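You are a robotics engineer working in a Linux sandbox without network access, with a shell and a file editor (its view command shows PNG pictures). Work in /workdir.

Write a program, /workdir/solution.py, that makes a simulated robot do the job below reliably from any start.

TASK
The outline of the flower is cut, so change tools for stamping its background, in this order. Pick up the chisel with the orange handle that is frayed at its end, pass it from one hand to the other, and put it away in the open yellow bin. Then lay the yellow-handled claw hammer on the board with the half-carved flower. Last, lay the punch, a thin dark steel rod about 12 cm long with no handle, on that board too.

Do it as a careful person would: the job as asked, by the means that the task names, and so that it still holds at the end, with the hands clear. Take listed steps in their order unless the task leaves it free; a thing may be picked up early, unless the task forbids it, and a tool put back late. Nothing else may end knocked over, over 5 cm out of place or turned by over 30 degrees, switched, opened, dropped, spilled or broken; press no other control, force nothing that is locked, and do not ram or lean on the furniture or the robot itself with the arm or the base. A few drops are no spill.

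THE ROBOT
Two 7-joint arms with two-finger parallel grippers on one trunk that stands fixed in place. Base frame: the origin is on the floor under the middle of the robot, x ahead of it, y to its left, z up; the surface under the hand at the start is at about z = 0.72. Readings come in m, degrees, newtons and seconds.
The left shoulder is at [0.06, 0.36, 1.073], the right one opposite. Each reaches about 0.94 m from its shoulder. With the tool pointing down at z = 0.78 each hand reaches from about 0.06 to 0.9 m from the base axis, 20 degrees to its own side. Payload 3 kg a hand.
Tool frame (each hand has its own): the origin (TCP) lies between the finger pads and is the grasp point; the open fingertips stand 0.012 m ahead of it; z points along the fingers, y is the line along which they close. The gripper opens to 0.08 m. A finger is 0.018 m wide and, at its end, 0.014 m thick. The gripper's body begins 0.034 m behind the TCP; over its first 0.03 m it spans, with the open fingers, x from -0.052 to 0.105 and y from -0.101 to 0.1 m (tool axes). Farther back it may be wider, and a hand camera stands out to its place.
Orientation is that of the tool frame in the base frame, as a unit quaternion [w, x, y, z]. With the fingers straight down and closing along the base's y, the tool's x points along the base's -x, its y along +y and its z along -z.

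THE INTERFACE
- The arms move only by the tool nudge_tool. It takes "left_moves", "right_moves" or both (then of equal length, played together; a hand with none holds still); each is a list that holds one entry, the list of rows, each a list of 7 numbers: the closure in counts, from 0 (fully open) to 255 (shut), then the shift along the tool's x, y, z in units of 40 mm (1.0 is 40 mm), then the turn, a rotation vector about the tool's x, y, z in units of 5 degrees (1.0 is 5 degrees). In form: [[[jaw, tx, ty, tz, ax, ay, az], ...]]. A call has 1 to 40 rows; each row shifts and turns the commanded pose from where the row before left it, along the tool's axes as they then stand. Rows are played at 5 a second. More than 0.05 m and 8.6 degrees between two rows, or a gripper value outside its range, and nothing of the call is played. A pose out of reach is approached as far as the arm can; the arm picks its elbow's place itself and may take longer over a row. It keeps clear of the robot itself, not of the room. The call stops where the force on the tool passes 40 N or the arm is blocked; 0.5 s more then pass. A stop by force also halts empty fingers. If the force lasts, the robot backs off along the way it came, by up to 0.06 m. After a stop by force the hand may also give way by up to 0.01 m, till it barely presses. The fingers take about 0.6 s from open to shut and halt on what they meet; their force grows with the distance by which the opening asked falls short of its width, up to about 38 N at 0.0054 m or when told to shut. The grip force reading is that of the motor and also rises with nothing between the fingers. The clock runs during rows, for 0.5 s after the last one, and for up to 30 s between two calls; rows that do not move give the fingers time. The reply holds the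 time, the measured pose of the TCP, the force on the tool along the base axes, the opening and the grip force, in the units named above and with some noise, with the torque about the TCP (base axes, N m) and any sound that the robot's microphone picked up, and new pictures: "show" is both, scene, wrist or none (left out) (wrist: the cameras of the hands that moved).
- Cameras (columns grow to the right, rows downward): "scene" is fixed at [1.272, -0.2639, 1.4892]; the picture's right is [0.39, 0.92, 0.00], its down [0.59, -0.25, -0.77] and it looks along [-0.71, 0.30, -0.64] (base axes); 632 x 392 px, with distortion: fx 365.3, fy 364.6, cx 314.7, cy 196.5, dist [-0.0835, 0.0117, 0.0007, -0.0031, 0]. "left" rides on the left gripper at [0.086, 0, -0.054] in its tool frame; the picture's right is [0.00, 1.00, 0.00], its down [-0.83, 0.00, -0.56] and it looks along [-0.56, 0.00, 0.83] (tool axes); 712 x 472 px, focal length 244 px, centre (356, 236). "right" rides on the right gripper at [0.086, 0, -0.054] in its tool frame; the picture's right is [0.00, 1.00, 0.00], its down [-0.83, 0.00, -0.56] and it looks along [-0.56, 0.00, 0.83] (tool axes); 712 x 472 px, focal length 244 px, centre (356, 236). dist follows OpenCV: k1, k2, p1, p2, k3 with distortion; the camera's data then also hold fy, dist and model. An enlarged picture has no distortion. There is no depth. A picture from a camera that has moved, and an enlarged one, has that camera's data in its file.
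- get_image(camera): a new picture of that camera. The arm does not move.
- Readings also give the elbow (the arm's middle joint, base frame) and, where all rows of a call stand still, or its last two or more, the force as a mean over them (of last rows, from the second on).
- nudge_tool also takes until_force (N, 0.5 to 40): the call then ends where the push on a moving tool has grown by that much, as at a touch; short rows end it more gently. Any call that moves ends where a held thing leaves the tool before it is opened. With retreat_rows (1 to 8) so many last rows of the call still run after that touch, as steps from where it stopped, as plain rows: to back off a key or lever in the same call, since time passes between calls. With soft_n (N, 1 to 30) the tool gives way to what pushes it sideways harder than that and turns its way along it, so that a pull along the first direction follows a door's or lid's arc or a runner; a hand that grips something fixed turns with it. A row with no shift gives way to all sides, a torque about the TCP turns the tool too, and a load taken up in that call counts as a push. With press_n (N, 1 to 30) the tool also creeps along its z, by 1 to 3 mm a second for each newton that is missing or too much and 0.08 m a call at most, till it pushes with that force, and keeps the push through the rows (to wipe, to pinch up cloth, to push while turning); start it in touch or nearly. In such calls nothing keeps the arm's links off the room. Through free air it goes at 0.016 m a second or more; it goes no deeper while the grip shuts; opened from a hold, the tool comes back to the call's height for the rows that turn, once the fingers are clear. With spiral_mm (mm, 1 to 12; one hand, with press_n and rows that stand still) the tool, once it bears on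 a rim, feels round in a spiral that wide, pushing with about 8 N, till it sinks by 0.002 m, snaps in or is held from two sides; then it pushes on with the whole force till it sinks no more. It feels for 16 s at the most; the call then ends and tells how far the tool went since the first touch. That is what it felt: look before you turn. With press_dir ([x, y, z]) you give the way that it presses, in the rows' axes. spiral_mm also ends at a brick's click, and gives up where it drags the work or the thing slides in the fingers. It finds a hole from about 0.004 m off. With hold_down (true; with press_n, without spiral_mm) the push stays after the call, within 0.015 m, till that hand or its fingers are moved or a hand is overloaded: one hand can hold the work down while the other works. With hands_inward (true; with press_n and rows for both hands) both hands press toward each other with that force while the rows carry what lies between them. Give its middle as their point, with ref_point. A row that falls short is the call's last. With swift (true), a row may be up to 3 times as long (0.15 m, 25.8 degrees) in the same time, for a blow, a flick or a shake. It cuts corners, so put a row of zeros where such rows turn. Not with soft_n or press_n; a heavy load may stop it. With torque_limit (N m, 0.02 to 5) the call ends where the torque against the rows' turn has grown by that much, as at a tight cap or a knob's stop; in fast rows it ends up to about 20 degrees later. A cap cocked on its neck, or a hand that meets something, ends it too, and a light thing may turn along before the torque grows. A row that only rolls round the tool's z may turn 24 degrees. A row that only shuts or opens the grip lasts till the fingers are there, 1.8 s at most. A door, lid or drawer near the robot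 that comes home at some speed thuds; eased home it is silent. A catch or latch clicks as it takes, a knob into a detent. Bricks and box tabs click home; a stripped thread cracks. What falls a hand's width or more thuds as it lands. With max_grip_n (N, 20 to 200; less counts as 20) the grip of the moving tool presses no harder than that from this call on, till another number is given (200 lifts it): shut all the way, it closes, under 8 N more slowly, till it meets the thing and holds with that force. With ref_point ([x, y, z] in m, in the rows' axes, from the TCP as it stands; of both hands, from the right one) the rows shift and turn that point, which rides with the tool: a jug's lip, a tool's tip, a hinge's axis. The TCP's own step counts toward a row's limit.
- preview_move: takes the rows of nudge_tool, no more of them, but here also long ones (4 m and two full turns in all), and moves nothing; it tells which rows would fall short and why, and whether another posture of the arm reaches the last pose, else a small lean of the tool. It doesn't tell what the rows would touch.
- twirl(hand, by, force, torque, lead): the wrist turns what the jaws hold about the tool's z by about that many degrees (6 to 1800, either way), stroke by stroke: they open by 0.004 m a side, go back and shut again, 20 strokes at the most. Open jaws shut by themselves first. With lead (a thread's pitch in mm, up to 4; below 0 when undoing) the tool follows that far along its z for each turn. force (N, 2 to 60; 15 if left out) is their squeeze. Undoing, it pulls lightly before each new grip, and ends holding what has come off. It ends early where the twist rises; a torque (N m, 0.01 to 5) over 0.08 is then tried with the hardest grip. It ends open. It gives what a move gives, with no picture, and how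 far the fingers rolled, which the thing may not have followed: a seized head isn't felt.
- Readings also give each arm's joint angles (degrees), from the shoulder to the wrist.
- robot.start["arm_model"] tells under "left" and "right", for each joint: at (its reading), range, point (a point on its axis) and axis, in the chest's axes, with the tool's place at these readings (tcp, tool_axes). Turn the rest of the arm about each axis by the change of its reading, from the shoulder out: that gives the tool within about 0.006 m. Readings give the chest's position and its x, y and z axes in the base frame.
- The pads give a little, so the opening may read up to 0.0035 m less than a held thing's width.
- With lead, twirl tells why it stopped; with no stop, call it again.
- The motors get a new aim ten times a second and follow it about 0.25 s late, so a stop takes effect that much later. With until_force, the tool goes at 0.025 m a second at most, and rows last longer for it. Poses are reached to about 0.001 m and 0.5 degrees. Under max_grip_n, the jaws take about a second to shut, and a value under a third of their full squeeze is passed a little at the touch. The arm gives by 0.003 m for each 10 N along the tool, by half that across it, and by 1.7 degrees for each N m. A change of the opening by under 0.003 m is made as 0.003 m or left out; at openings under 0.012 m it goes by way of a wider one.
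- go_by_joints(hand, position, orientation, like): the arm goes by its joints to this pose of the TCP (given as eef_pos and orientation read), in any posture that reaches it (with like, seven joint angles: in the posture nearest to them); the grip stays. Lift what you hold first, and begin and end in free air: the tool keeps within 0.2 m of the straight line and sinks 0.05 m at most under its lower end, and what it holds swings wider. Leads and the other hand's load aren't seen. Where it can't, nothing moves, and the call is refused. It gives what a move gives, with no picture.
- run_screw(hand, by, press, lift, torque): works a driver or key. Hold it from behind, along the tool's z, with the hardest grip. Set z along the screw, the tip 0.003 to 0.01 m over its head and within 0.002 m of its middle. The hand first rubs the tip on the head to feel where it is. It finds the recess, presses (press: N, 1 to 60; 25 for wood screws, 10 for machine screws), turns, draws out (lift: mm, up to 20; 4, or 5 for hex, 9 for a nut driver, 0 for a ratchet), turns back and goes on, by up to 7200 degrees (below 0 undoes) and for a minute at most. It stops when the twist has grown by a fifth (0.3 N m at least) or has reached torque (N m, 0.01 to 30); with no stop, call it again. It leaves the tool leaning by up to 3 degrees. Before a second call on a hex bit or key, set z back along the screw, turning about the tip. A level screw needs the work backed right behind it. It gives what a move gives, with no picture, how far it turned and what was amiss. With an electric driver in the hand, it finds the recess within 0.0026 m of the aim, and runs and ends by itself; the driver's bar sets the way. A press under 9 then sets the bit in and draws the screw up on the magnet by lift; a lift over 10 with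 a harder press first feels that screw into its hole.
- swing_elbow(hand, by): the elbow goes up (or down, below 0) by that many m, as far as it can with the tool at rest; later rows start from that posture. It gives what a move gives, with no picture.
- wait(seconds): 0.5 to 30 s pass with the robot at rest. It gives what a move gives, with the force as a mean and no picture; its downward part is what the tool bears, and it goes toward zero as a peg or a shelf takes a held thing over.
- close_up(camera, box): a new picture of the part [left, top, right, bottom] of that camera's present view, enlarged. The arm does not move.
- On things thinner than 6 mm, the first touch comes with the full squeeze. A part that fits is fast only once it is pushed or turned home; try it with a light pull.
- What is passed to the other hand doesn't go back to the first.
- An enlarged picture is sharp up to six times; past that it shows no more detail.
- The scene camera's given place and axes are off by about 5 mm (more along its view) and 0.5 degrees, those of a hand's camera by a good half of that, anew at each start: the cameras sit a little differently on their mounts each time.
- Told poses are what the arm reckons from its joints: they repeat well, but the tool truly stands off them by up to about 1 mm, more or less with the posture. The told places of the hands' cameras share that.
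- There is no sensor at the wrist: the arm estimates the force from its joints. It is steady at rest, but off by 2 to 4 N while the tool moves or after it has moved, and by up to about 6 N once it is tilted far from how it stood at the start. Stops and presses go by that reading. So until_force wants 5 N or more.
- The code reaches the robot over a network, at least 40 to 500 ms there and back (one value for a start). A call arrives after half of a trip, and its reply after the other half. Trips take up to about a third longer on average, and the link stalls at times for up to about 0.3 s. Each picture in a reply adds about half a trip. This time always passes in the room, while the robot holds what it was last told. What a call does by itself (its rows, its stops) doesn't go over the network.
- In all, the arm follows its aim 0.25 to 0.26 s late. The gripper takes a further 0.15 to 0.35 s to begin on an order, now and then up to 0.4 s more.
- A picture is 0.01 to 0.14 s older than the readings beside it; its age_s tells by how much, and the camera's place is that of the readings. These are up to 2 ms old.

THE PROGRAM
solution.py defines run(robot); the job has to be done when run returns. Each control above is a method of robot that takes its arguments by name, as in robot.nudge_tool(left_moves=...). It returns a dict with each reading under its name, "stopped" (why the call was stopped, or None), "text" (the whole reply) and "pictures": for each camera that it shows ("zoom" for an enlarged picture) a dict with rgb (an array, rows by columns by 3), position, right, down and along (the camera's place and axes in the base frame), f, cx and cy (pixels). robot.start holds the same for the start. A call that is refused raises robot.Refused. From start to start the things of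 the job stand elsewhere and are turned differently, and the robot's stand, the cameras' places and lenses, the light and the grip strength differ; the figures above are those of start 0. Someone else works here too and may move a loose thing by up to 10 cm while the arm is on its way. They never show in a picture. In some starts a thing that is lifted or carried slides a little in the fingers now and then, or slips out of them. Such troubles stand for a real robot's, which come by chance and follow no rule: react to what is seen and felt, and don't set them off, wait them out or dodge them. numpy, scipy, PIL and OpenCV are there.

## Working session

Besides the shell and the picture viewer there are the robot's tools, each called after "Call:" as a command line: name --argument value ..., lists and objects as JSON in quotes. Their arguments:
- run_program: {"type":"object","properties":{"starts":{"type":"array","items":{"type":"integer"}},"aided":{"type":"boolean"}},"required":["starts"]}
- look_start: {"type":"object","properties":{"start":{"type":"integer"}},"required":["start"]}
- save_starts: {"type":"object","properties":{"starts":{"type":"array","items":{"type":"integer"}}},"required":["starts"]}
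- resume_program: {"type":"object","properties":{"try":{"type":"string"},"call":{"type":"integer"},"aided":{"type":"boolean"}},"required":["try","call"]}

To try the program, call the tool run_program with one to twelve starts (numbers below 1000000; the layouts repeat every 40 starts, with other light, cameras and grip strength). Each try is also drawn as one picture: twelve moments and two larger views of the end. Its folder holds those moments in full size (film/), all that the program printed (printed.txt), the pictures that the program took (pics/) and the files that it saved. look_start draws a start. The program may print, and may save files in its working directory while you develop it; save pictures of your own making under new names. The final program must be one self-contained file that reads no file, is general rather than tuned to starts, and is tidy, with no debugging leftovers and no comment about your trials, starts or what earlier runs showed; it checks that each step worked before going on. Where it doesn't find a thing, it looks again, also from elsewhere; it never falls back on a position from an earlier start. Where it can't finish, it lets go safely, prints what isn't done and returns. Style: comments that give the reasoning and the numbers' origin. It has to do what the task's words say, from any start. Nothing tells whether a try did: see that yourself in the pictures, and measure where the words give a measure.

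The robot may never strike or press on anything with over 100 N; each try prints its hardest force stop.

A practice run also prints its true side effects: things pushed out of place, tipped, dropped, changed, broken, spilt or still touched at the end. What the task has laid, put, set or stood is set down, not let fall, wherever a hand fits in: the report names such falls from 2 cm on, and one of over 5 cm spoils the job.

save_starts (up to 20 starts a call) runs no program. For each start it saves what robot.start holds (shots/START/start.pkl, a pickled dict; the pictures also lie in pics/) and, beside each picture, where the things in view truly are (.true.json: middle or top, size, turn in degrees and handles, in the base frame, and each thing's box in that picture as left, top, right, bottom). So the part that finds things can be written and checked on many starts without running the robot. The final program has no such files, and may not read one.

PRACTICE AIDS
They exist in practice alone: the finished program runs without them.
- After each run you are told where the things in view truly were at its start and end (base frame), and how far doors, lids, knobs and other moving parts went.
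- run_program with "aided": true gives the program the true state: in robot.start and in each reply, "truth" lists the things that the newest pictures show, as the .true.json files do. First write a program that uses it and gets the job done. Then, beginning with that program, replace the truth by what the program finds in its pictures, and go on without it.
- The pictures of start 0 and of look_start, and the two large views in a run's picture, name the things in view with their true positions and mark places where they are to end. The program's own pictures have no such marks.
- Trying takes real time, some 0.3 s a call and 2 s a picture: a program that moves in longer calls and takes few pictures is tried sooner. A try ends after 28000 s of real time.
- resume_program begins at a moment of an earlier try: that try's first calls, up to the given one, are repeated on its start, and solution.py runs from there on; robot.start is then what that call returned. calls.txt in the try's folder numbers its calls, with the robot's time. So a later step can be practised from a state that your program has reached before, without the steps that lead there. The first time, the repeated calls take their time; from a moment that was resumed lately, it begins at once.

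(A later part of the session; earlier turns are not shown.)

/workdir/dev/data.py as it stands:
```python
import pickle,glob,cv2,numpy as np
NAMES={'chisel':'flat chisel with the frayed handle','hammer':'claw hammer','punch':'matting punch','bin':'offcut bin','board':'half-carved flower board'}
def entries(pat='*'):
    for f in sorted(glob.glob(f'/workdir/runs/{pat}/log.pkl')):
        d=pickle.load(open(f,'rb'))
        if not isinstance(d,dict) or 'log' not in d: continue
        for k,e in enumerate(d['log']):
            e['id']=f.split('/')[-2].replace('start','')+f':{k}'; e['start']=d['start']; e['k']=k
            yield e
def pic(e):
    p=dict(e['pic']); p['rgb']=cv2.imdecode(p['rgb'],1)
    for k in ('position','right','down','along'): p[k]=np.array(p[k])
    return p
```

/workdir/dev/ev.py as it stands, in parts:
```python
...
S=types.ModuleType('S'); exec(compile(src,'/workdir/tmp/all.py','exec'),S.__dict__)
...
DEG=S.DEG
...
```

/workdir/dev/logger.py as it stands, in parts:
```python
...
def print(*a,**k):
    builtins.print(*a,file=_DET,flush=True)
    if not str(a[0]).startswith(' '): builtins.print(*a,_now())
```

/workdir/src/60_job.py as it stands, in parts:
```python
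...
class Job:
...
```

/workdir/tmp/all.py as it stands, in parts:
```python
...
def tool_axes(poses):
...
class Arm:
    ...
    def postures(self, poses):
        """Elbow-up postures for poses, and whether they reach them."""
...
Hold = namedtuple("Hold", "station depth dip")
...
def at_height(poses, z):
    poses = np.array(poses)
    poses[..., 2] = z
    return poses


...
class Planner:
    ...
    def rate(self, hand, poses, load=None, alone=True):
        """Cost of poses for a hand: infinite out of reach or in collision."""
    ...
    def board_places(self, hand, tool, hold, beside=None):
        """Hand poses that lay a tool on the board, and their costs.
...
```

Call:
run_program --starts '[101,67,68,74,76,79,63,64,65,66,69,70]' --aided true

```text
start 101: the program ran to its end; ended at 188 s after 80 calls; force stops 0; side effects: none; picture: runs/021_start101/film.png
truly, at the start (base frame, m): flat chisel with the frayed handle middle [0.776, -0.375, 0.734], turned 100.0 degrees; offcut bin middle [0.593, 0.182, 0.783], turned 167.0 degrees; claw hammer middle [0.897, -0.009, 0.734], turned 102.0 degrees; half-carved flower board middle [0.643, -0.211, 0.729], turned 90.0 degrees; matting punch middle [0.89, 0.159, 0.725], turned -35.0 degrees; wood chip middle [0.62, 0.345, 0.721], turned -161.0 degrees; wood chip middle [0.51, 0.355, 0.721], turned -105.0 degrees
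truly, at the end (base frame, m): offcut bin middle [0.589, 0.175, 0.783], turned 170.0 degrees; claw hammer middle [0.648, -0.205, 0.752], turned 0.0 degrees; half-carved flower board middle [0.644, -0.211, 0.729], turned 90.0 degrees; matting punch middle [0.591, -0.155, 0.743], turned 79.0 degrees; practice blank middle [0.545, 0.55, 0.729], turned 92.0 degrees; pencil middle [0.655, 0.46, 0.724], turned 93.0 degrees
Once more: the chisel slipped out of the fingers. t=87
The job is done. t=188
real 813 cpu 50 t=188 t=188

start 67: the program ran to its end; ended at 216 s after 83 calls; force stops 0; side effects: none; picture: runs/021_start67/film.png
truly, at the start (base frame, m): flat chisel with the frayed handle middle [0.776, -0.325, 0.734], turned 100.0 degrees; offcut bin middle [0.657, 0.243, 0.783], turned -97.0 degrees; claw hammer middle [0.897, 0.041, 0.734], turned 102.0 degrees; half-carved flower board middle [0.596, -0.256, 0.729], turned -91.0 degrees; matting punch middle [0.931, 0.271, 0.725], turned -101.0 degrees
truly, at the end (base frame, m): offcut bin middle [0.657, 0.243, 0.783], turned -97.0 degrees; claw hammer middle [0.594, -0.255, 0.752], turned 180.0 degrees; half-carved flower board middle [0.596, -0.256, 0.729], turned -91.0 degrees; matting punch middle [0.931, 0.271, 0.725], turned -101.0 degrees; practice blank middle [0.545, 0.6, 0.729], turned 92.0 degrees; pencil middle [0.655, 0.51, 0.724], turned 93.0 degrees; wood chip middle [0.62, 0.395, 0.721], turned -161.0 degrees
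Once more: no hand can take the punch. t=185
Once more: no hand can take the punch. t=188
Once more: no hand can take the punch. t=191
Once more: no hand can take the punch. t=194
Once more: no hand can take the punch. t=198
Once more: no hand can take the punch. t=201
Once more: no hand can take the punch. t=204
Once more: no hand can take the punch. t=207
Not done: laying the punch. t=216
real 1056 cpu 55 t=216 t=216

start 68: the program ran to its end; ended at 229 s after 86 calls; force stops 0; side effects: none; picture: runs/021_start68/film.png
truly, at the start (base frame, m): flat chisel with the frayed handle middle [0.726, -0.325, 0.734], turned 100.0 degrees; offcut bin middle [0.572, 0.253, 0.783], turned 176.0 degrees; claw hammer middle [0.847, 0.041, 0.734], turned 102.0 degrees; half-carved flower board middle [0.519, -0.181, 0.729], turned 106.0 degrees; matting punch middle [0.726, 0.256, 0.725], turned 102.0 degrees; pink table cover middle [0.641, -0.225, 0.699], its own corners [[1.018, -0.503, 0.595], [1.018, 0.17, 0.72], [0.397, 0.158, 0.595], [0.363, -0.536, 0.561]], 76% lying open; folded sanding pad middle [0.738, -0.219, 0.724]
truly, at the end (base frame, m): flat chisel with the frayed handle middle [0.555, 0.252, 0.736], turned -107.0 degrees; offcut bin middle [0.572, 0.253, 0.783], turned 176.0 degrees; claw hammer middle [0.519, -0.21, 0.752], turned -165.0 degrees; half-carved flower board middle [0.518, -0.181, 0.729], turned 105.0 degrees; matting punch middle [0.559, -0.104, 0.744], turned 106.0 degrees; practice blank middle [0.495, 0.6, 0.729], turned 92.0 degrees; wood chip middle [0.46, 0.405, 0.721], turned -105.0 degrees; pencil middle [0.605, 0.51, 0.724], turned 93.0 degrees; wood chip middle [0.57, 0.395, 0.721], turned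 -161.0 degrees
The job is done. t=229
real 963 cpu 51 t=229 t=229

start 74: the program ran to its end; ended at 240 s after 87 calls; force stops 0; side effects: none; picture: runs/021_start74/film.png
truly, at the start (base frame, m): flat chisel with the frayed handle middle [0.778, -0.275, 0.734], turned 101.0 degrees; offcut bin middle [0.559, 0.3, 0.783], turned -96.0 degrees; claw hammer middle [0.897, 0.091, 0.734], turned 102.0 degrees; half-carved flower board middle [0.643, -0.111, 0.729], turned 90.0 degrees; matting punch middle [0.866, 0.359, 0.725], turned -88.0 degrees; wood chip middle [0.62, 0.445, 0.721], turned -161.0 degrees; pink table cover middle [0.692, -0.175, 0.699], its own corners [[1.068, -0.453, 0.595], [1.068, 0.22, 0.72], [0.443, 0.208, 0.595], [0.412, -0.486, 0.561]], 76% lying open; wood chip middle [0.51, 0.455, 0.721], turned -105.0 degrees; folded sanding pad middle [0.788, -0.169, 0.724]; pencil middle [0.655, 0.56, 0.724], turned 93.0 degrees
truly, at the end (base frame, m): flat chisel with the frayed handle middle [0.563, 0.321, 0.736], turned 7.0 degrees; offcut bin middle [0.559, 0.3, 0.783], turned -96.0 degrees; claw hammer middle [0.652, -0.11, 0.752], turned -1.0 degrees; half-carved flower board middle [0.644, -0.111, 0.729], turned 90.0 degrees; matting punch middle [0.59, -0.108, 0.743], turned -91.0 degrees; wood chip middle [0.51, 0.455, 0.721], turned -105.0 degrees; practice blank middle [0.545, 0.65, 0.729], turned 92.0 degrees; wood chip middle [0.62, 0.445, 0.721], turned -161.0 degrees; pencil middle [0.655, 0.56, 0.724], turned 93.0 degrees
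The job is done. t=240
real 1166 cpu 52 t=240 t=240

start 76: the program ran to its end; ended at 199 s after 74 calls; force stops 0; side effects: none; picture: runs/021_start76/film.png
truly, at the start (base frame, m): flat chisel with the frayed handle middle [0.778, -0.325, 0.734], turned 101.0 degrees; offcut bin middle [0.63, 0.266, 0.783], turned 100.0 degrees; claw hammer middle [0.897, 0.041, 0.734], turned 102.0 degrees; half-carved flower board middle [0.643, -0.161, 0.729], turned 90.0 degrees; matting punch middle [0.889, 0.229, 0.725], turned -41.0 degrees; wood chip middle [0.62, 0.395, 0.721], turned -161.0 degrees; pink table cover middle [0.692, -0.225, 0.699], its own corners [[1.068, -0.503, 0.595], [1.068, 0.17, 0.72], [0.446, 0.158, 0.595], [0.413, -0.535, 0.56]], 76% lying open; wood chip middle [0.51, 0.405, 0.721], turned -105.0 degrees
truly, at the end (base frame, m): offcut bin middle [0.63, 0.267, 0.783], turned 101.0 degrees; claw hammer middle [0.896, 0.041, 0.734], turned 102.0 degrees; half-carved flower board middle [0.643, -0.161, 0.729], turned 90.0 degrees; matting punch middle [0.889, 0.229, 0.725], turned -41.0 degrees; practice blank middle [0.545, 0.6, 0.729], turned 92.0 degrees; pencil middle [0.655, 0.51, 0.724], turned 93.0 degrees
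Once more: no clear way for the left hand. t=143
Once more: no clear way for the left hand. t=149
Once more: no clear way for the left hand. t=153
Once more: no clear way for the left hand. t=158
Once more: no clear way for the left hand. t=162
Once more: no clear way for the left hand. t=167
Once more: no clear way for the left hand. t=171
Once more: no clear way for the left hand. t=176
Not done: laying the hammer, laying the punch. t=199
real 927 cpu 65 t=199 t=199

start 79: the program ran to its end; ended at 225 s after 86 calls; force stops 0; side effects: none; picture: runs/021_start79/film.png
truly, at the start (base frame, m): flat chisel with the frayed handle middle [0.726, -0.325, 0.734], turned 100.0 degrees; offcut bin middle [0.533, 0.243, 0.783], turned 178.0 degrees; claw hammer middle [0.847, 0.041, 0.734], turned 102.0 degrees; half-carved flower board middle [0.557, -0.155, 0.729], turned -93.0 degrees; matting punch middle [0.909, 0.325, 0.725], turned 25.0 degrees; folded sanding pad middle [0.738, -0.219, 0.724]; pink table cover middle [0.642, -0.225, 0.699], its own corners [[1.018, -0.503, 0.595], [1.018, 0.17, 0.72], [0.397, 0.158, 0.595], [0.362, -0.535, 0.561]], 76% lying open; wrapped sweet middle [0.771, -0.048, 0.726], turned 140.0 degrees; wood chip middle [0.57, 0.395, 0.721], turned -161.0 degrees
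truly, at the end (base frame, m): flat chisel with the frayed handle middle [0.515, 0.242, 0.736], turned -107.0 degrees; offcut bin middle [0.533, 0.243, 0.783], turned 178.0 degrees; claw hammer middle [0.556, -0.16, 0.752], turned 177.0 degrees; half-carved flower board middle [0.558, -0.155, 0.729], turned -93.0 degrees; matting punch middle [0.505, -0.148, 0.743], turned 86.0 degrees; practice blank middle [0.495, 0.6, 0.729], turned 92.0 degrees; pencil middle [0.605, 0.51, 0.724], turned 93.0 degrees; wood chip middle [0.645, 0.64, 0.721], turned 95.0 degrees
truly, parts that move: left bench drawer slides from 0 (shut) to 300 (open) mm: 0 at the start, 0 to 0 on the way, 0 at the end; right bench drawer slides from 0 (shut) to 300 (open) mm: 0 at the start, 0 to 0 on the way, 0 at the end
The job is done. t=225
real 890 cpu 52 t=225 t=225

start 63: the program ran to its end; ended at 227 s after 87 calls; force stops 0; side effects: none; picture: runs/021_start63/film.png
truly, at the start (base frame, m): flat chisel with the frayed handle middle [0.776, -0.325, 0.734], turned 100.0 degrees; offcut bin middle [0.554, 0.285, 0.783], turned -84.0 degrees; claw hammer middle [0.897, 0.041, 0.734], turned 102.0 degrees; half-carved flower board middle [0.556, -0.228, 0.729], turned -90.0 degrees; matting punch middle [0.838, 0.208, 0.725], turned 77.0 degrees; folded sanding pad middle [0.788, -0.219, 0.724]; pink table cover middle [0.691, -0.225, 0.699], its own corners [[1.068, -0.503, 0.595], [1.068, 0.17, 0.72], [0.446, 0.158, 0.595], [0.412, -0.533, 0.56]], 76% lying open
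truly, at the end (base frame, m): offcut bin middle [0.554, 0.285, 0.783], turned -84.0 degrees; claw hammer middle [0.563, -0.226, 0.752], turned 0.0 degrees; half-carved flower board middle [0.557, -0.228, 0.729], turned -90.0 degrees; matting punch middle [0.501, -0.249, 0.743], turned 89.0 degrees; practice blank middle [0.545, 0.6, 0.729], turned 92.0 degrees; pencil middle [0.655, 0.51, 0.724], turned 93.0 degrees
truly, parts that move: right bench drawer slides from 0 (shut) to 300 (open) mm: 0 at the start, 0 to 0 on the way, 0 at the end
The job is done. t=227
real 1197 cpu 51 t=227 t=227

start 64: the program ran to its end; ended at 227 s after 88 calls; force stops 0; side effects: none; picture: runs/021_start64/film.png
truly, at the start (base frame, m): flat chisel with the frayed handle middle [0.777, -0.275, 0.734], turned 100.0 degrees; offcut bin middle [0.565, 0.316, 0.783], turned -98.0 degrees; claw hammer middle [0.897, 0.091, 0.734], turned 102.0 degrees; half-carved flower board middle [0.591, -0.193, 0.729], turned -91.0 degrees; matting punch middle [0.788, 0.28, 0.725], turned 47.0 degrees
truly, at the end (base frame, m): flat chisel with the frayed handle middle [0.568, 0.336, 0.736], turned 4.0 degrees; offcut bin middle [0.565, 0.316, 0.783], turned -98.0 degrees; claw hammer middle [0.601, -0.193, 0.752], turned 0.0 degrees; half-carved flower board middle [0.593, -0.194, 0.729], turned -91.0 degrees; matting punch middle [0.533, -0.216, 0.743], turned 88.0 degrees; wood chip middle [0.51, 0.455, 0.721], turned -105.0 degrees; practice blank middle [0.545, 0.65, 0.729], turned 92.0 degrees; wood chip middle [0.62, 0.445, 0.721], turned -161.0 degrees; pencil middle [0.655, 0.56, 0.724], turned 93.0 degrees
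The job is done. t=227
real 1130 cpu 51 t=227 t=227

start 65: the program ran to its end; ended at 243 s after 90 calls; force stops 0; side effects: none; picture: runs/021_start65/film.png
truly, at the start (base frame, m): flat chisel with the frayed handle middle [0.676, -0.275, 0.734], turned 100.0 degrees; offcut bin middle [0.478, 0.318, 0.783], turned -67.0 degrees; claw hammer middle [0.797, 0.091, 0.734], turned 102.0 degrees; half-carved flower board middle [0.422, -0.163, 0.729], turned 90.0 degrees; matting punch middle [0.758, 0.326, 0.725], turned -66.0 degrees; pink table cover middle [0.591, -0.175, 0.699], its own corners [[0.968, -0.453, 0.595], [0.968, 0.22, 0.72], [0.347, 0.208, 0.595], [0.312, -0.486, 0.561]], 76% lying open; folded sanding pad middle [0.688, -0.169, 0.724]
truly, at the end (base frame, m): offcut bin middle [0.479, 0.318, 0.783], turned -67.0 degrees; claw hammer middle [0.427, -0.159, 0.752], turned 0.0 degrees; half-carved flower board middle [0.422, -0.163, 0.729], turned 90.0 degrees; matting punch middle [0.484, -0.168, 0.743], turned -91.0 degrees; pencil middle [0.555, 0.56, 0.724], turned 93.0 degrees; practice blank middle [0.445, 0.65, 0.729], turned 92.0 degrees; gouge middle [0.746, 0.453, 0.732], turned -179.0 degrees
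The job is done. t=242
real 1176 cpu 49 t=242 t=242

start 66: the program ran to its end; ended at 215 s after 88 calls; force stops 0; side effects: none; picture: runs/021_start66/film.png
truly, at the start (base frame, m): flat chisel with the frayed handle middle [0.679, -0.375, 0.734], turned 101.0 degrees; offcut bin middle [0.481, 0.177, 0.783], turned -151.0 degrees; claw hammer middle [0.797, -0.009, 0.734], turned 102.0 degrees; half-carved flower board middle [0.452, -0.383, 0.729], turned -104.0 degrees; matting punch middle [0.83, 0.273, 0.725], turned 163.0 degrees; pink table cover middle [0.592, -0.275, 0.699], its own corners [[0.968, -0.553, 0.595], [0.968, 0.12, 0.72], [0.347, 0.108, 0.595], [0.313, -0.586, 0.561]], 76% lying open; folded sanding pad middle [0.688, -0.269, 0.724]; wood chip middle [0.52, 0.345, 0.721], turned -161.0 degrees; gouge middle [0.746, 0.353, 0.732], turned -179.0 degrees
truly, at the end (base frame, m): flat chisel with the frayed handle middle [0.499, 0.186, 0.736], turned -46.0 degrees; offcut bin middle [0.481, 0.177, 0.783], turned -151.0 degrees; claw hammer middle [0.463, -0.364, 0.752], turned -15.0 degrees; half-carved flower board middle [0.453, -0.384, 0.729], turned -104.0 degrees; matting punch middle [0.398, -0.333, 0.743], turned 75.0 degrees; practice blank middle [0.445, 0.55, 0.729], turned 92.0 degrees; pencil middle [0.555, 0.46, 0.724], turned 93.0 degrees; wooden mallet middle [0.75, 0.655, 0.75], turned -178.0 degrees; pink table cover middle [0.592, -0.275, 0.699], its own corners [[0.968, -0.553, 0.595], [0.968, 0.12, 0.72], [0.347, 0.108, 0.595], [0.313, -0.586, 0.561]], 76% lying open
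The job is done. t=215
real 1044 cpu 48 t=215 t=215

start 69: the program ran to its end; ended at 245 s after 91 calls; force stops 0; side effects: flat chisel with the frayed handle was let fall 4 cm into its place; picture: runs/021_start69/film.png
truly, at the start (base frame, m): flat chisel with the frayed handle middle [0.576, -0.375, 0.734], turned 100.0 degrees; offcut bin middle [0.394, 0.22, 0.783], turned -1.0 degrees; claw hammer middle [0.697, -0.009, 0.734], turned 102.0 degrees; half-carved flower board middle [0.369, -0.207, 0.729], turned 95.0 degrees; matting punch middle [0.82, 0.223, 0.725], turned 76.0 degrees; folded sanding pad middle [0.588, -0.269, 0.724]
truly, at the end (base frame, m): flat chisel with the frayed handle middle [0.384, 0.233, 0.736], turned 64.0 degrees; offcut bin middle [0.394, 0.22, 0.783], turned -1.0 degrees; claw hammer middle [0.374, -0.21, 0.752], turned 4.0 degrees; half-carved flower board middle [0.368, -0.206, 0.729], turned 95.0 degrees; matting punch middle [0.439, -0.233, 0.744], turned 95.0 degrees; pencil middle [0.455, 0.46, 0.724], turned 93.0 degrees; practice blank middle [0.345, 0.55, 0.729], turned 92.0 degrees; wooden mallet middle [0.65, 0.655, 0.75], turned -178.0 degrees; diamond honing plate middle [0.67, 0.525, 0.728], turned -180.0 degrees; gouge middle [0.646, 0.353, 0.732], turned -179.0 degrees; narrow chisel middle [0.681, 0.401, 0.732], turned -174.0 degrees; folded sanding pad middle [0.588, -0.269, 0.724]; pink table cover middle [0.491, -0.275, 0.699], its own corners [[0.868, -0.553, 0.595], [0.868, 0.12, 0.72], [0.246, 0.107, 0.595], [0.213, -0.586, 0.56]], 76% lying open
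truly, parts that move: left bench drawer slides from 0 (shut) to 300 (open) mm: 0 at the start, 0 to 0 on the way, 0 at the end
The job is done. t=245
real 1123 cpu 48 t=245 t=245

start 70: the program ran to its end; ended at 266 s after 102 calls; force stops 0; side effects: none; picture: runs/021_start70/film.png
truly, at the start (base frame, m): flat chisel with the frayed handle middle [0.576, -0.375, 0.734], turned 100.0 degrees; offcut bin middle [0.393, 0.219, 0.783], turned -79.0 degrees; claw hammer middle [0.697, -0.009, 0.734], turned 102.0 degrees; half-carved flower board middle [0.377, -0.152, 0.729], turned -103.0 degrees; matting punch middle [0.838, 0.333, 0.725], turned 6.0 degrees; folded sanding pad middle [0.588, -0.269, 0.724]; pink table cover middle [0.491, -0.275, 0.699], its own corners [[0.868, -0.553, 0.595], [0.868, 0.12, 0.72], [0.247, 0.108, 0.595], [0.212, -0.586, 0.561]], 76% lying open; gouge middle [0.646, 0.353, 0.732], turned -179.0 degrees; wrapped sweet middle [0.621, -0.098, 0.726], turned 140.0 degrees; narrow chisel middle [0.681, 0.401, 0.732], turned -174.0 degrees
truly, at the end (base frame, m): flat chisel with the frayed handle middle [0.396, 0.239, 0.736], turned 21.0 degrees; offcut bin middle [0.393, 0.218, 0.783], turned -79.0 degrees; claw hammer middle [0.386, -0.148, 0.752], turned -14.0 degrees; half-carved flower board middle [0.378, -0.153, 0.729], turned -103.0 degrees; matting punch middle [0.31, -0.157, 0.743], turned 76.0 degrees; pencil middle [0.455, 0.46, 0.724], turned 93.0 degrees; practice blank middle [0.345, 0.55, 0.729], turned 92.0 degrees; wooden mallet middle [0.65, 0.655, 0.75], turned -178.0 degrees; diamond honing plate middle [0.67, 0.525, 0.728], turned -180.0 degrees; gouge middle [0.646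, 0.353, 0.732], turned -179.0 degrees; narrow chisel middle [0.681, 0.401, 0.732], turned -174.0 degrees; folded sanding pad middle [0.588, -0.269, 0.724]; pink table cover middle [0.491, -0.275, 0.699], its own corners [[0.868, -0.553, 0.595], [0.868, 0.12, 0.72], [0.247, 0.108, 0.595], [0.213, -0.586, 0.56]], 76% lying open
Once more: the punch slipped out of the fingers. t=204
The job is done. t=266
real 1249 cpu 57 t=266 t=266
```

```bash
cd /workdir; cat runs/021_start76/detail.txt | cut -c1-220; echo; cat runs/021_start69/detail.txt | cut -c1-220 | head -50
```

```text
  find_box bin [0.631 0.266 0.184] err [ 0.9 -0.1  0.5] t=9 pic 3
  find_box board [ 0.648 -0.169  1.546] err [-7.7 -5.  -1.4] t=9 pic 3
  tool_fits chisel [0.834 0.41 ] s0.26 fnan | [0.781 0.444] s0.22 fnan err [ 711.2 -195.8   83.5] t=9 pic 3
  tool_fits chisel [ 0.499 -0.097] s0.23 fnan | [1.001 0.473] s0.22 f0.22 err [277.1 230.5  87. ] t=9 pic 3
  tool_fits chisel [ 0.78  -0.326] s0.70 f0.80 | [0.634 0.17 ] s0.26 f-0.03 err [-1.3 -1.9  0.5] t=9 pic 3
  tool_fits chisel [ 0.783 -0.325] s0.76 f0.83 | [ 0.731 -0.174] s0.20 f-0.16 err [-1.4 -5.1 -0.1] t=9 pic 3
  tool_fits hammer [0.767 0.271] s0.27 f0.39 | [0.878 0.393] s0.22 fnan err [-79.6 256.8 -94.1] t=9 pic 3
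  tool_fits hammer [0.905 0.032] s0.63 f0.90 | [0.905 0.032] s0.63 f0.91 err [ 5.8 -5.5 -0.3] t=9 pic 3
  tool_fits hammer [ 0.789 -0.375] s0.22 fnan | [0.253 0.157] s0.18 fnan err [-192.2 -379.1   89.1] t=9 pic 3
  tool_fits hammer [0.905 0.033] s0.48 f0.82 | [0.908 0.033] s0.46 f0.71 err [ 6.3 -4.6  0.6] t=9 pic 3
  tool_fits punch [0.855 0.172] s0.42 f0.00 | [0.887 0.237] s0.40 fnan err [ 12.  -65.6  39.1] t=9 pic 3
  tool_fits punch [0.892 0.229] s0.66 f0.55 | [1.024 0.059] s0.42 f0.00 err [2.5 1.6 0. ] t=9 pic 3
  tool_fits punch [0.705 0.174] s0.52 f0.42 | [ 0.776 -0.278] s0.48 f0.00 err [-103.  -161.9   31.5] t=9 pic 3
  tool_fits punch [ 0.772 -0.264] s0.58 f0.00 | [0.705 0.175] s0.50 f0.00 err [ 235.2 -448.9  -37.4] t=9 pic 3
  tool_fits chisel [ 0.782 -0.327] s0.80 f0.84 | [0.777 0.039] s0.22 fnan err [-2.4 -4.1 -0. ] t=38 pic 4
  approach chisel right [ 0.79  -0.365  0.739] yaw 101 pitch 15 st -0.04 open 0.051 cost 1.5 t=47 pic 4
  confirm chisel OK s0.72 shown 1.00 d [7.2 4. ] -0.4 err [ 4.9 -0.  -0.4] t=47 pic 5
  confirm chisel OK s0.76 shown 0.88 d [0.3 0.2] -0.4 err [ 5.2  0.2 -0.8] t=48 pic 6
  feel right False dz 0.0003 z 0.7392 F [-1.4 -1.9  1.5] {'creep': 0.005} t=53 pic 6
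  shut right 0.0285 t=55 pic 6
   inhand right chisel off [ 0.004 -0.     0.001] tilt 14 exp 3 w 0.0285 t=56
  station_by_butt -0.040 -> -0.036 t=56 pic 7
   inhand right chisel off [0.001 0.    0.001] tilt 90 exp 90 w 0.0285 t=71
  station_by_butt -0.036 -> -0.034 t=71 pic 8
  feel left False dz -0.0006 z 0.9980 F [-0.1  1.8  0. ] {} t=75 pic 8
  shut left 0.0056 t=78 pic 8
   inhand left chisel off [ 0.001  0.    -0.001] tilt 91 exp 90 w 0.0033 t=87
  find_box bin [0.628 0.268 0.184] err [-1.6  1.8  0.5] t=87 pic 9
  feel left True dz 0.0210 z 0.9105 F [0.2 1.1 0.5] {'creep': 0.04} t=99 pic 9
  feel left False dz -0.0006 z 0.8802 F [ 0.1 -0.3 -2.4] {'force': 14} t=106 pic 9
  feel left False dz -0.0003 z 0.8134 F [0.3 0.6 1.6] {'force': 12, 'creep': 0.006} t=111 pic 9
   MOVED flat chisel with the frayed handle [0.695, 0.26, 0.977] -89.0 -> [0.619, 0.255, 0.736] 166.0 171
  tool_fits chisel [0.619 0.255] s0.50 f0.79 | [0.979 0.4  ] s0.28 fnan err [-0.5  0.1  0.2] t=118 pic 10
  find_box bin [0.629 0.267 0.188] err [-1.   0.6 -0.3] t=118 pic 10
  tool_fits hammer [0.898 0.038] s0.73 f0.91 | [0.898 0.038] s0.73 f0.89 err [ 0.4  2.  -0.6] t=127 pic 11
  approach hammer left [0.818 0.022 0.737] yaw -169 pitch 24 st -0.08 open 0.051 cost 2.0 t=133 pic 11
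  confirm hammer OK s0.66 shown 0.73 d [-1.9 -1.4] 0.2 err [-1.6  0.6 -0.4] t=133 pic 12
  confirm hammer OK s0.61 shown 0.61 d [-1.2 -0.4] 0.1 err [-2.8  0.2 -0.3] t=135 pic 13
  feel left False dz -0.0001 z 0.7366 F [0.4 1.2 0.6] {'creep': 0.005} t=139 pic 13
  shut left 0.0278 t=141 pic 13
Once more: no clear way for the left hand.
   inhand left hammer off [-0.001 -0.005 -0.061] tilt 57 exp 6 w 0.0278 t=149
  find_box board None  t=149 pic 14
Once more: no clear way for the left hand.
   inhand left hammer off [-0.001 -0.006 -0.061] tilt 57 exp 6 w 0.0278 t=153
  find_box board None  t=153 pic 15
Once more: no clear way for the left hand.
   inhand left hammer off [-0.001 -0.006 -0.061] tilt 57 exp 6 w 0.0278 t=158
  find_box board None  t=158 pic 16
Once more: no clear way for the left hand.
   inhand left hammer off [-0.001 -0.006 -0.061] tilt 57 exp 6 w 0.0278 t=162
  find_box board None  t=162 pic 17
Once more: no clear way for the left hand.
   inhand left hammer off [-0.001 -0.005 -0.061] tilt 57 exp 6 w 0.0278 t=167
  find_box board None  t=167 pic 18
Once more: no clear way for the left hand.
   inhand left hammer off [-0.001 -0.006 -0.061] tilt 57 exp 6 w 0.0278 t=171
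  find_box board None  t=171 pic 19
Once more: no clear way for the left hand.
   inhand left hammer off [-0.001 -0.005 -0.061] tilt 57 exp 6 w 0.0278 t=176
  find_box board None  t=176 pic 20
Once more: no clear way for the left hand.
  feel left True dz 0.0363 z 0.7380 F [-1.7 -0.2 -2.7] {'force': 12, 'creep': 0.049} t=190 pic 20
Not done: laying the hammer, laying the punch.
real 927 cpu 65 t=199

  find_box bin [0.394 0.215 4.716] err [4.5 0.3 1.2] t=9 pic 3
  find_box board [ 0.37  -0.215  1.643] err [-7.6  0.1 -0.9] t=9 pic 3
  tool_fits chisel [0.825 0.501] s0.21 fnan | [0.804 0.438] s0.20 fnan err [ 819.8 -397.   -36.6] t=9 pic 3
  tool_fits chisel [0.668 0.393] s0.33 f0.16 | [0.806 0.172] s0.25 f-0.00 err [ 740.4 -224.    87.4] t=9 pic 3
  tool_fits chisel [ 0.579 -0.38 ] s0.77 f0.85 | [ 0.593 -0.475] s0.40 f0.73 err [-5.8 -2.   0.3] t=9 pic 3
  tool_fits chisel [ 0.516 -0.056] s0.24 fnan | [ 0.565 -0.003] s0.20 fnan err [324.8   3.9  57.2] t=9 pic 3
  tool_fits hammer [ 0.703 -0.018] s0.47 fnan | [ 0.644 -0.032] s0.40 fnan err [ 4.4 -5.1  0.8] t=9 pic 3
  tool_fits hammer [ 0.701 -0.019] s0.62 f0.87 | [ 0.644 -0.032] s0.36 f0.82 err [ 1.4 -6.  -0.4] t=9 pic 3
  tool_fits hammer [ 0.705 -0.015] s0.41 fnan | [ 0.937 -0.13 ] s0.20 fnan err [ 6.7 -2.5  0.4] t=9 pic 3
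  tool_fits hammer [ 0.702 -0.017] s0.59 f0.82 | [ 0.646 -0.029] s0.37 f0.76 err [ 3.5 -3.6 -0.3] t=9 pic 3
  tool_fits punch [0.825 0.218] s0.65 f0.59 | [0.567 0.348] s0.45 f0.00 err [-3.8 -5.8  0.6] t=9 pic 3
  tool_fits punch [0.822 0.219] s0.62 f0.58 | [0.605 0.388] s0.52 f0.00 err [-3.5 -3.3 -0.7] t=9 pic 3
  tool_fits punch [ 0.568 -0.32 ] s0.61 f0.00 | [ 0.568 -0.317] s0.58 f0.00 err [-587.6  113.    23.4] t=9 pic 3
  tool_fits punch [0.821 0.217] s0.50 f0.34 | [ 0.87  -0.492] s0.30 f0.00 err [-5.5 -2.1 -1.3] t=9 pic 3
  tool_fits chisel [ 0.579 -0.378] s0.82 f0.90 | [ 0.249 -0.201] s0.21 fnan err [-3.2 -2.   0.6] t=36 pic 4
  approach chisel right [ 0.586 -0.416  0.739] yaw 101 pitch 15 st -0.04 open 0.051 cost 1.9 t=44 pic 4
  confirm chisel OK s0.72 shown 1.00 d [ 8.6 -0.2] -0.5 err [ 5.3 -2.1  0.1] t=44 pic 5
  confirm chisel OK s0.74 shown 0.88 d [ 2.4 -0.7] -0.0 err [ 7.7 -2.8  0.1] t=46 pic 6
  feel right False dz 0.0004 z 0.7393 F [ 1.2 -0.8  1.6] {'creep': 0.005} t=51 pic 6
  shut right 0.0289 t=53 pic 6
   inhand right chisel off [0.005 0.    0.001] tilt 9 exp 3 w 0.0289 t=55
  station_by_butt -0.040 -> -0.048 t=55 pic 7
   inhand right chisel off [0.012 0.001 0.003] tilt 90 exp 90 w 0.0289 t=70
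  station_by_butt -0.048 -> -0.034 t=70 pic 8
  feel left False dz 0.0004 z 0.9881 F [ 0.3 -0.6 -0.6] {} t=74 pic 8
  shut left 0.0046 t=76 pic 8
   inhand left chisel off [ 0.    -0.001 -0.   ] tilt 91 exp 90 w 0.0035 t=92
  find_box bin [0.399 0.225 4.711] err [-5.2  4.6  0.9] t=92 pic 9
  feel left True dz 0.0211 z 0.9106 F [ 0.9 -0.2  0.9] {'creep': 0.04} t=104 pic 9
  feel left False dz -0.0004 z 0.8805 F [ 0.7  1.  -2.5] {'force': 14} t=111 pic 9
  feel left False dz 0.0006 z 0.8143 F [0.9 0.4 0.3] {'force': 12, 'creep': 0.006} t=117 pic 9
   MOVED flat chisel with the frayed handle [0.379, 0.153, 0.975] 119.0 -> [0.384, 0.233, 0.736] 64.0 159
  tool_fits chisel [0.387 0.23 ] s0.50 f0.85 | [0.393 0.459] s0.23 fnan err [-1.3 -4.2  0.2] t=125 pic 10
  find_box bin [0.398 0.218 4.697] err [1.6 4.  0.1] t=125 pic 10
  tool_fits hammer [ 0.702 -0.013] s0.72 f0.80 | [ 0.645 -0.023] s0.40 f0.87 err [3.9 0.4 0. ] t=136 pic 11
  approach hammer left [ 0.623 -0.029  0.737] yaw 12 pitch 0 st -0.08 open 0.051 cost 1.2 t=149 pic 11
  confirm hammer OK s0.64 shown 1.00 d [ 0.4 -5.5] 0.4 err [ 4.2 -5.2  0.4] t=149 pic 12
  confirm hammer OK s0.59 shown 0.88 d [-0.2  0.8] -0.3 err [ 4.  -4.4  0.1] t=151 pic 13
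  feel left False dz 0.0012 z 0.7382 F [ 2.1  0.4 -2. ] {'creep': 0.005} t=155 pic 13
  shut left 0.0278 t=157 pic 13
   inhand left hammer off [ 0.02   0.005 -0.041] tilt 41 exp 0 w 0.0278 t=164
  find_box board [ 0.364 -0.207  1.633] err [ 0.3  4.5 -1.4] t=164 pic 14
  feel left True dz 0.0386 z 0.7586 F [ 0.8  1.1 -2.6] {'force': 12, 'creep': 0.049} t=172 pic 14
   MOVED claw hammer [0.374, -0.194, 0.884] 3.0 -> [0.375, -0.21, 0.752] 4.0 1
  find_box board [ 0.372 -0.207  1.654] err [-1.4 -2.8 -0.3] t=183 pic 15
  confirm hammer OK s0.67 shown 1.00 d [-5.4  2.1] 0.0 err [-1.6  1.  -0.1] t=183 pic 15
  look_at_board hammer margin 0.016 t=183 pic 15
  tool_fits punch [0.818 0.225] s0.61 f0.31 | [0.551 0.352] s0.53 f0.00 err [1.1 2.5 0.4] t=193 pic 16
  tool_fits punch [0.817 0.226] s0.70 f0.54 | [0.548 0.357] s0.45 f0.00 err [ 2.1  3.8 -0.3] t=196 pic 17
  approach punch left [0.817 0.226 0.734] yaw -104 pitch 0 st 0.0 open 0.034 cost 0.8 t=205 pic 17
```

View /workdir/runs/021_start76/film.png

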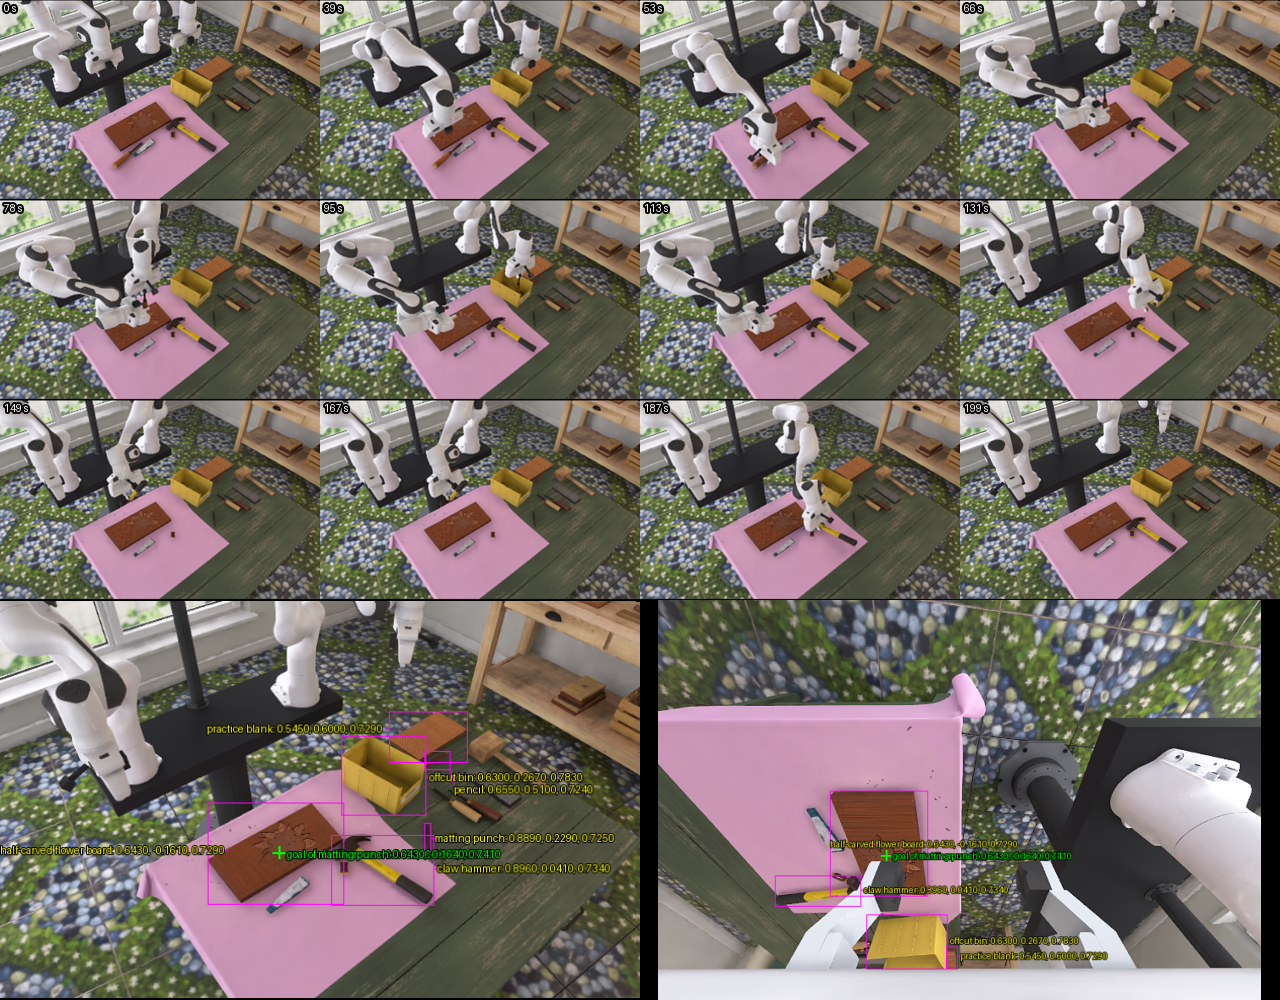

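```bash
cd /workdir && cat >> dev/ev.py <<'E'
def job_at(e):
    """A Job whose hands stand as in a log entry."""
    from scipy.spatial.transform import Rotation
    robot=types.SimpleNamespace(start=dict(e['start']),Refused=Exception)
    job=S.Job(robot)
    for h,d in zip(job.hands,e['hands']):
        r=h.readings; r[h.name+'_joint angles']=np.degrees(d['q']); r[h.name+'_eef_pos']=d['pose'][:3]; r[h.name+'_grip_width']=d['width']
        r[h.name+'_orientation']=np.roll(Rotation.from_matrix(S.tool_axes(d['pose'])).as_quat(),1)
        if d['load']: h.load=getattr(S,d['load'].upper()); h.hold=S.Hold(*d['hold'])
    job.plan.bin,job.plan.board=e['bin'],e['board']
    return job
E
cat > tmp/t.py <<'E'
import sys; sys.path.insert(0,'/workdir/dev')
from ev import *
E=list(entries('021_start76'))
for k in (13,14):
    e=E[k]; job=job_at(e); h=job.hands[0]
    if k==13:
        h.load=S.HAMMER; h.hold=S.Hold(*E[14]['hands'][0]['hold'])
    print(h.pose,np.degrees(h.q),h.hold,h.carry_height, job.hands[1].pose)
    poses,costs=job.plan.board_places(h,S.HAMMER,h.hold)
    o=np.argsort(costs)[:np.isfinite(costs).sum()]
    print(len(o)); 
    for i in o[:60:4]:
        up=S.at_height(poses[i:i+1],h.carry_height+0.01)
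        q,r=h.arm.postures(poses[i:i+1])
        print(poses[i,:3],poses[i,3:]/DEG,costs[i],np.degrees(q),job.plan.rate(h,up,(S.HAMMER,h.hold)),job.plan.rate(h,up,(S.HAMMER,h.hold),False))
print(np.degrees(h.arm.limits).T)
E
python3 tmp/t.py
```

```text
[ 0.82  0.02  0.78 -2.94  0.42] [  18.3   70.3   13.1   56.1  -40.4   40.  -119.4] Hold(station=np.float64(-0.08), depth=np.float64(0.0029999999999999563), dip=np.float64(2.722713633111154)) 0.8365 [ 0.45 -0.5   1.05  1.57 -0.  ]
27
[ 0.65 -0.07  0.75] [88.57 24.  ] 1.0473214091110596 [[ 18.16  56.36  19.    88.34  12.91  26.49 104.94]] [0.3] [0.3]
[ 0.65 -0.07  0.75] [84.57 24.  ] 1.5264040995272905 [[ 18.04  56.24  19.12  88.15  13.39  28.4  100.86]] [0.07] [0.07]
[ 0.65 -0.09  0.75] [80.57 24.  ] 1.8003274159696987 [[19.73 58.65 18.47 82.69 12.94 32.58 98.54]] [0.01] [0.01]
[ 0.66 -0.07  0.75] [96.57 24.  ] 2.0389691805865873 [[ 19.56  56.56  17.58  88.27  12.99  23.08 112.85]] [1.2] [1.2]
[ 0.66 -0.07  0.75] [84.57 24.  ] 2.1159491284706102 [[ 18.17  57.48  18.76  85.46  13.04  29.9  100.94]] [0.07] [0.07]
[ 0.66 -0.1   0.75] [84.57 24.  ] 2.217096227914985 [[ 21.32  60.    18.06  80.42  12.13  31.42 103.9 ]] [0.23] [0.23]
[ 0.64 -0.07  0.75] [92.57 24.  ] 2.406614364612364 [[ 18.33  55.36  19.11  90.96  12.63  23.21 109.18]] [0.68] [0.68]
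[ 0.6  -0.17  0.95 -3.14  0.52] [  33.7   36.9   16.5   90.3  -48.8   41.9 -100.8] Hold(station=np.float64(-0.08), depth=np.float64(0.0029999999999999563), dip=np.float64(2.722713633111154)) 0.8365 [ 0.45 -0.5   1.05  1.57 -0.  ]
27
[ 0.65 -0.07  0.75] [88.57 24.  ] 1.0473214091110596 [[ 18.16  56.36  19.    88.34  12.91  26.49 104.94]] [0.3] [0.3]
[ 0.65 -0.07  0.75] [84.57 24.  ] 1.5264040995272905 [[ 18.04  56.24  19.12  88.15  13.39  28.4  100.86]] [0.07] [0.07]
[ 0.65 -0.09  0.75] [80.57 24.  ] 1.8003274159696987 [[19.73 58.65 18.47 82.69 12.94 32.58 98.54]] [0.01] [0.01]
[ 0.66 -0.07  0.75] [96.57 24.  ] 2.0389691805865873 [[ 19.56  56.56  17.58  88.27  12.99  23.08 112.85]] [1.2] [1.2]
[ 0.66 -0.07  0.75] [84.57 24.  ] 2.1159491284706102 [[ 18.17  57.48  18.76  85.46  13.04  29.9  100.94]] [0.07] [0.07]
[ 0.66 -0.1   0.75] [84.57 24.  ] 2.217096227914985 [[ 21.32  60.    18.06  80.42  12.13  31.42 103.9 ]] [0.23] [0.23]
[ 0.64 -0.07  0.75] [92.57 24.  ] 2.406614364612364 [[ 18.33  55.36  19.11  90.96  12.63  23.21 109.18]] [0.68] [0.68]
[[-164.  -99. -164.    6. -164.  -33. -209.]
 [ 164.   99.  164.  174.  164.  179.  119.]]
```

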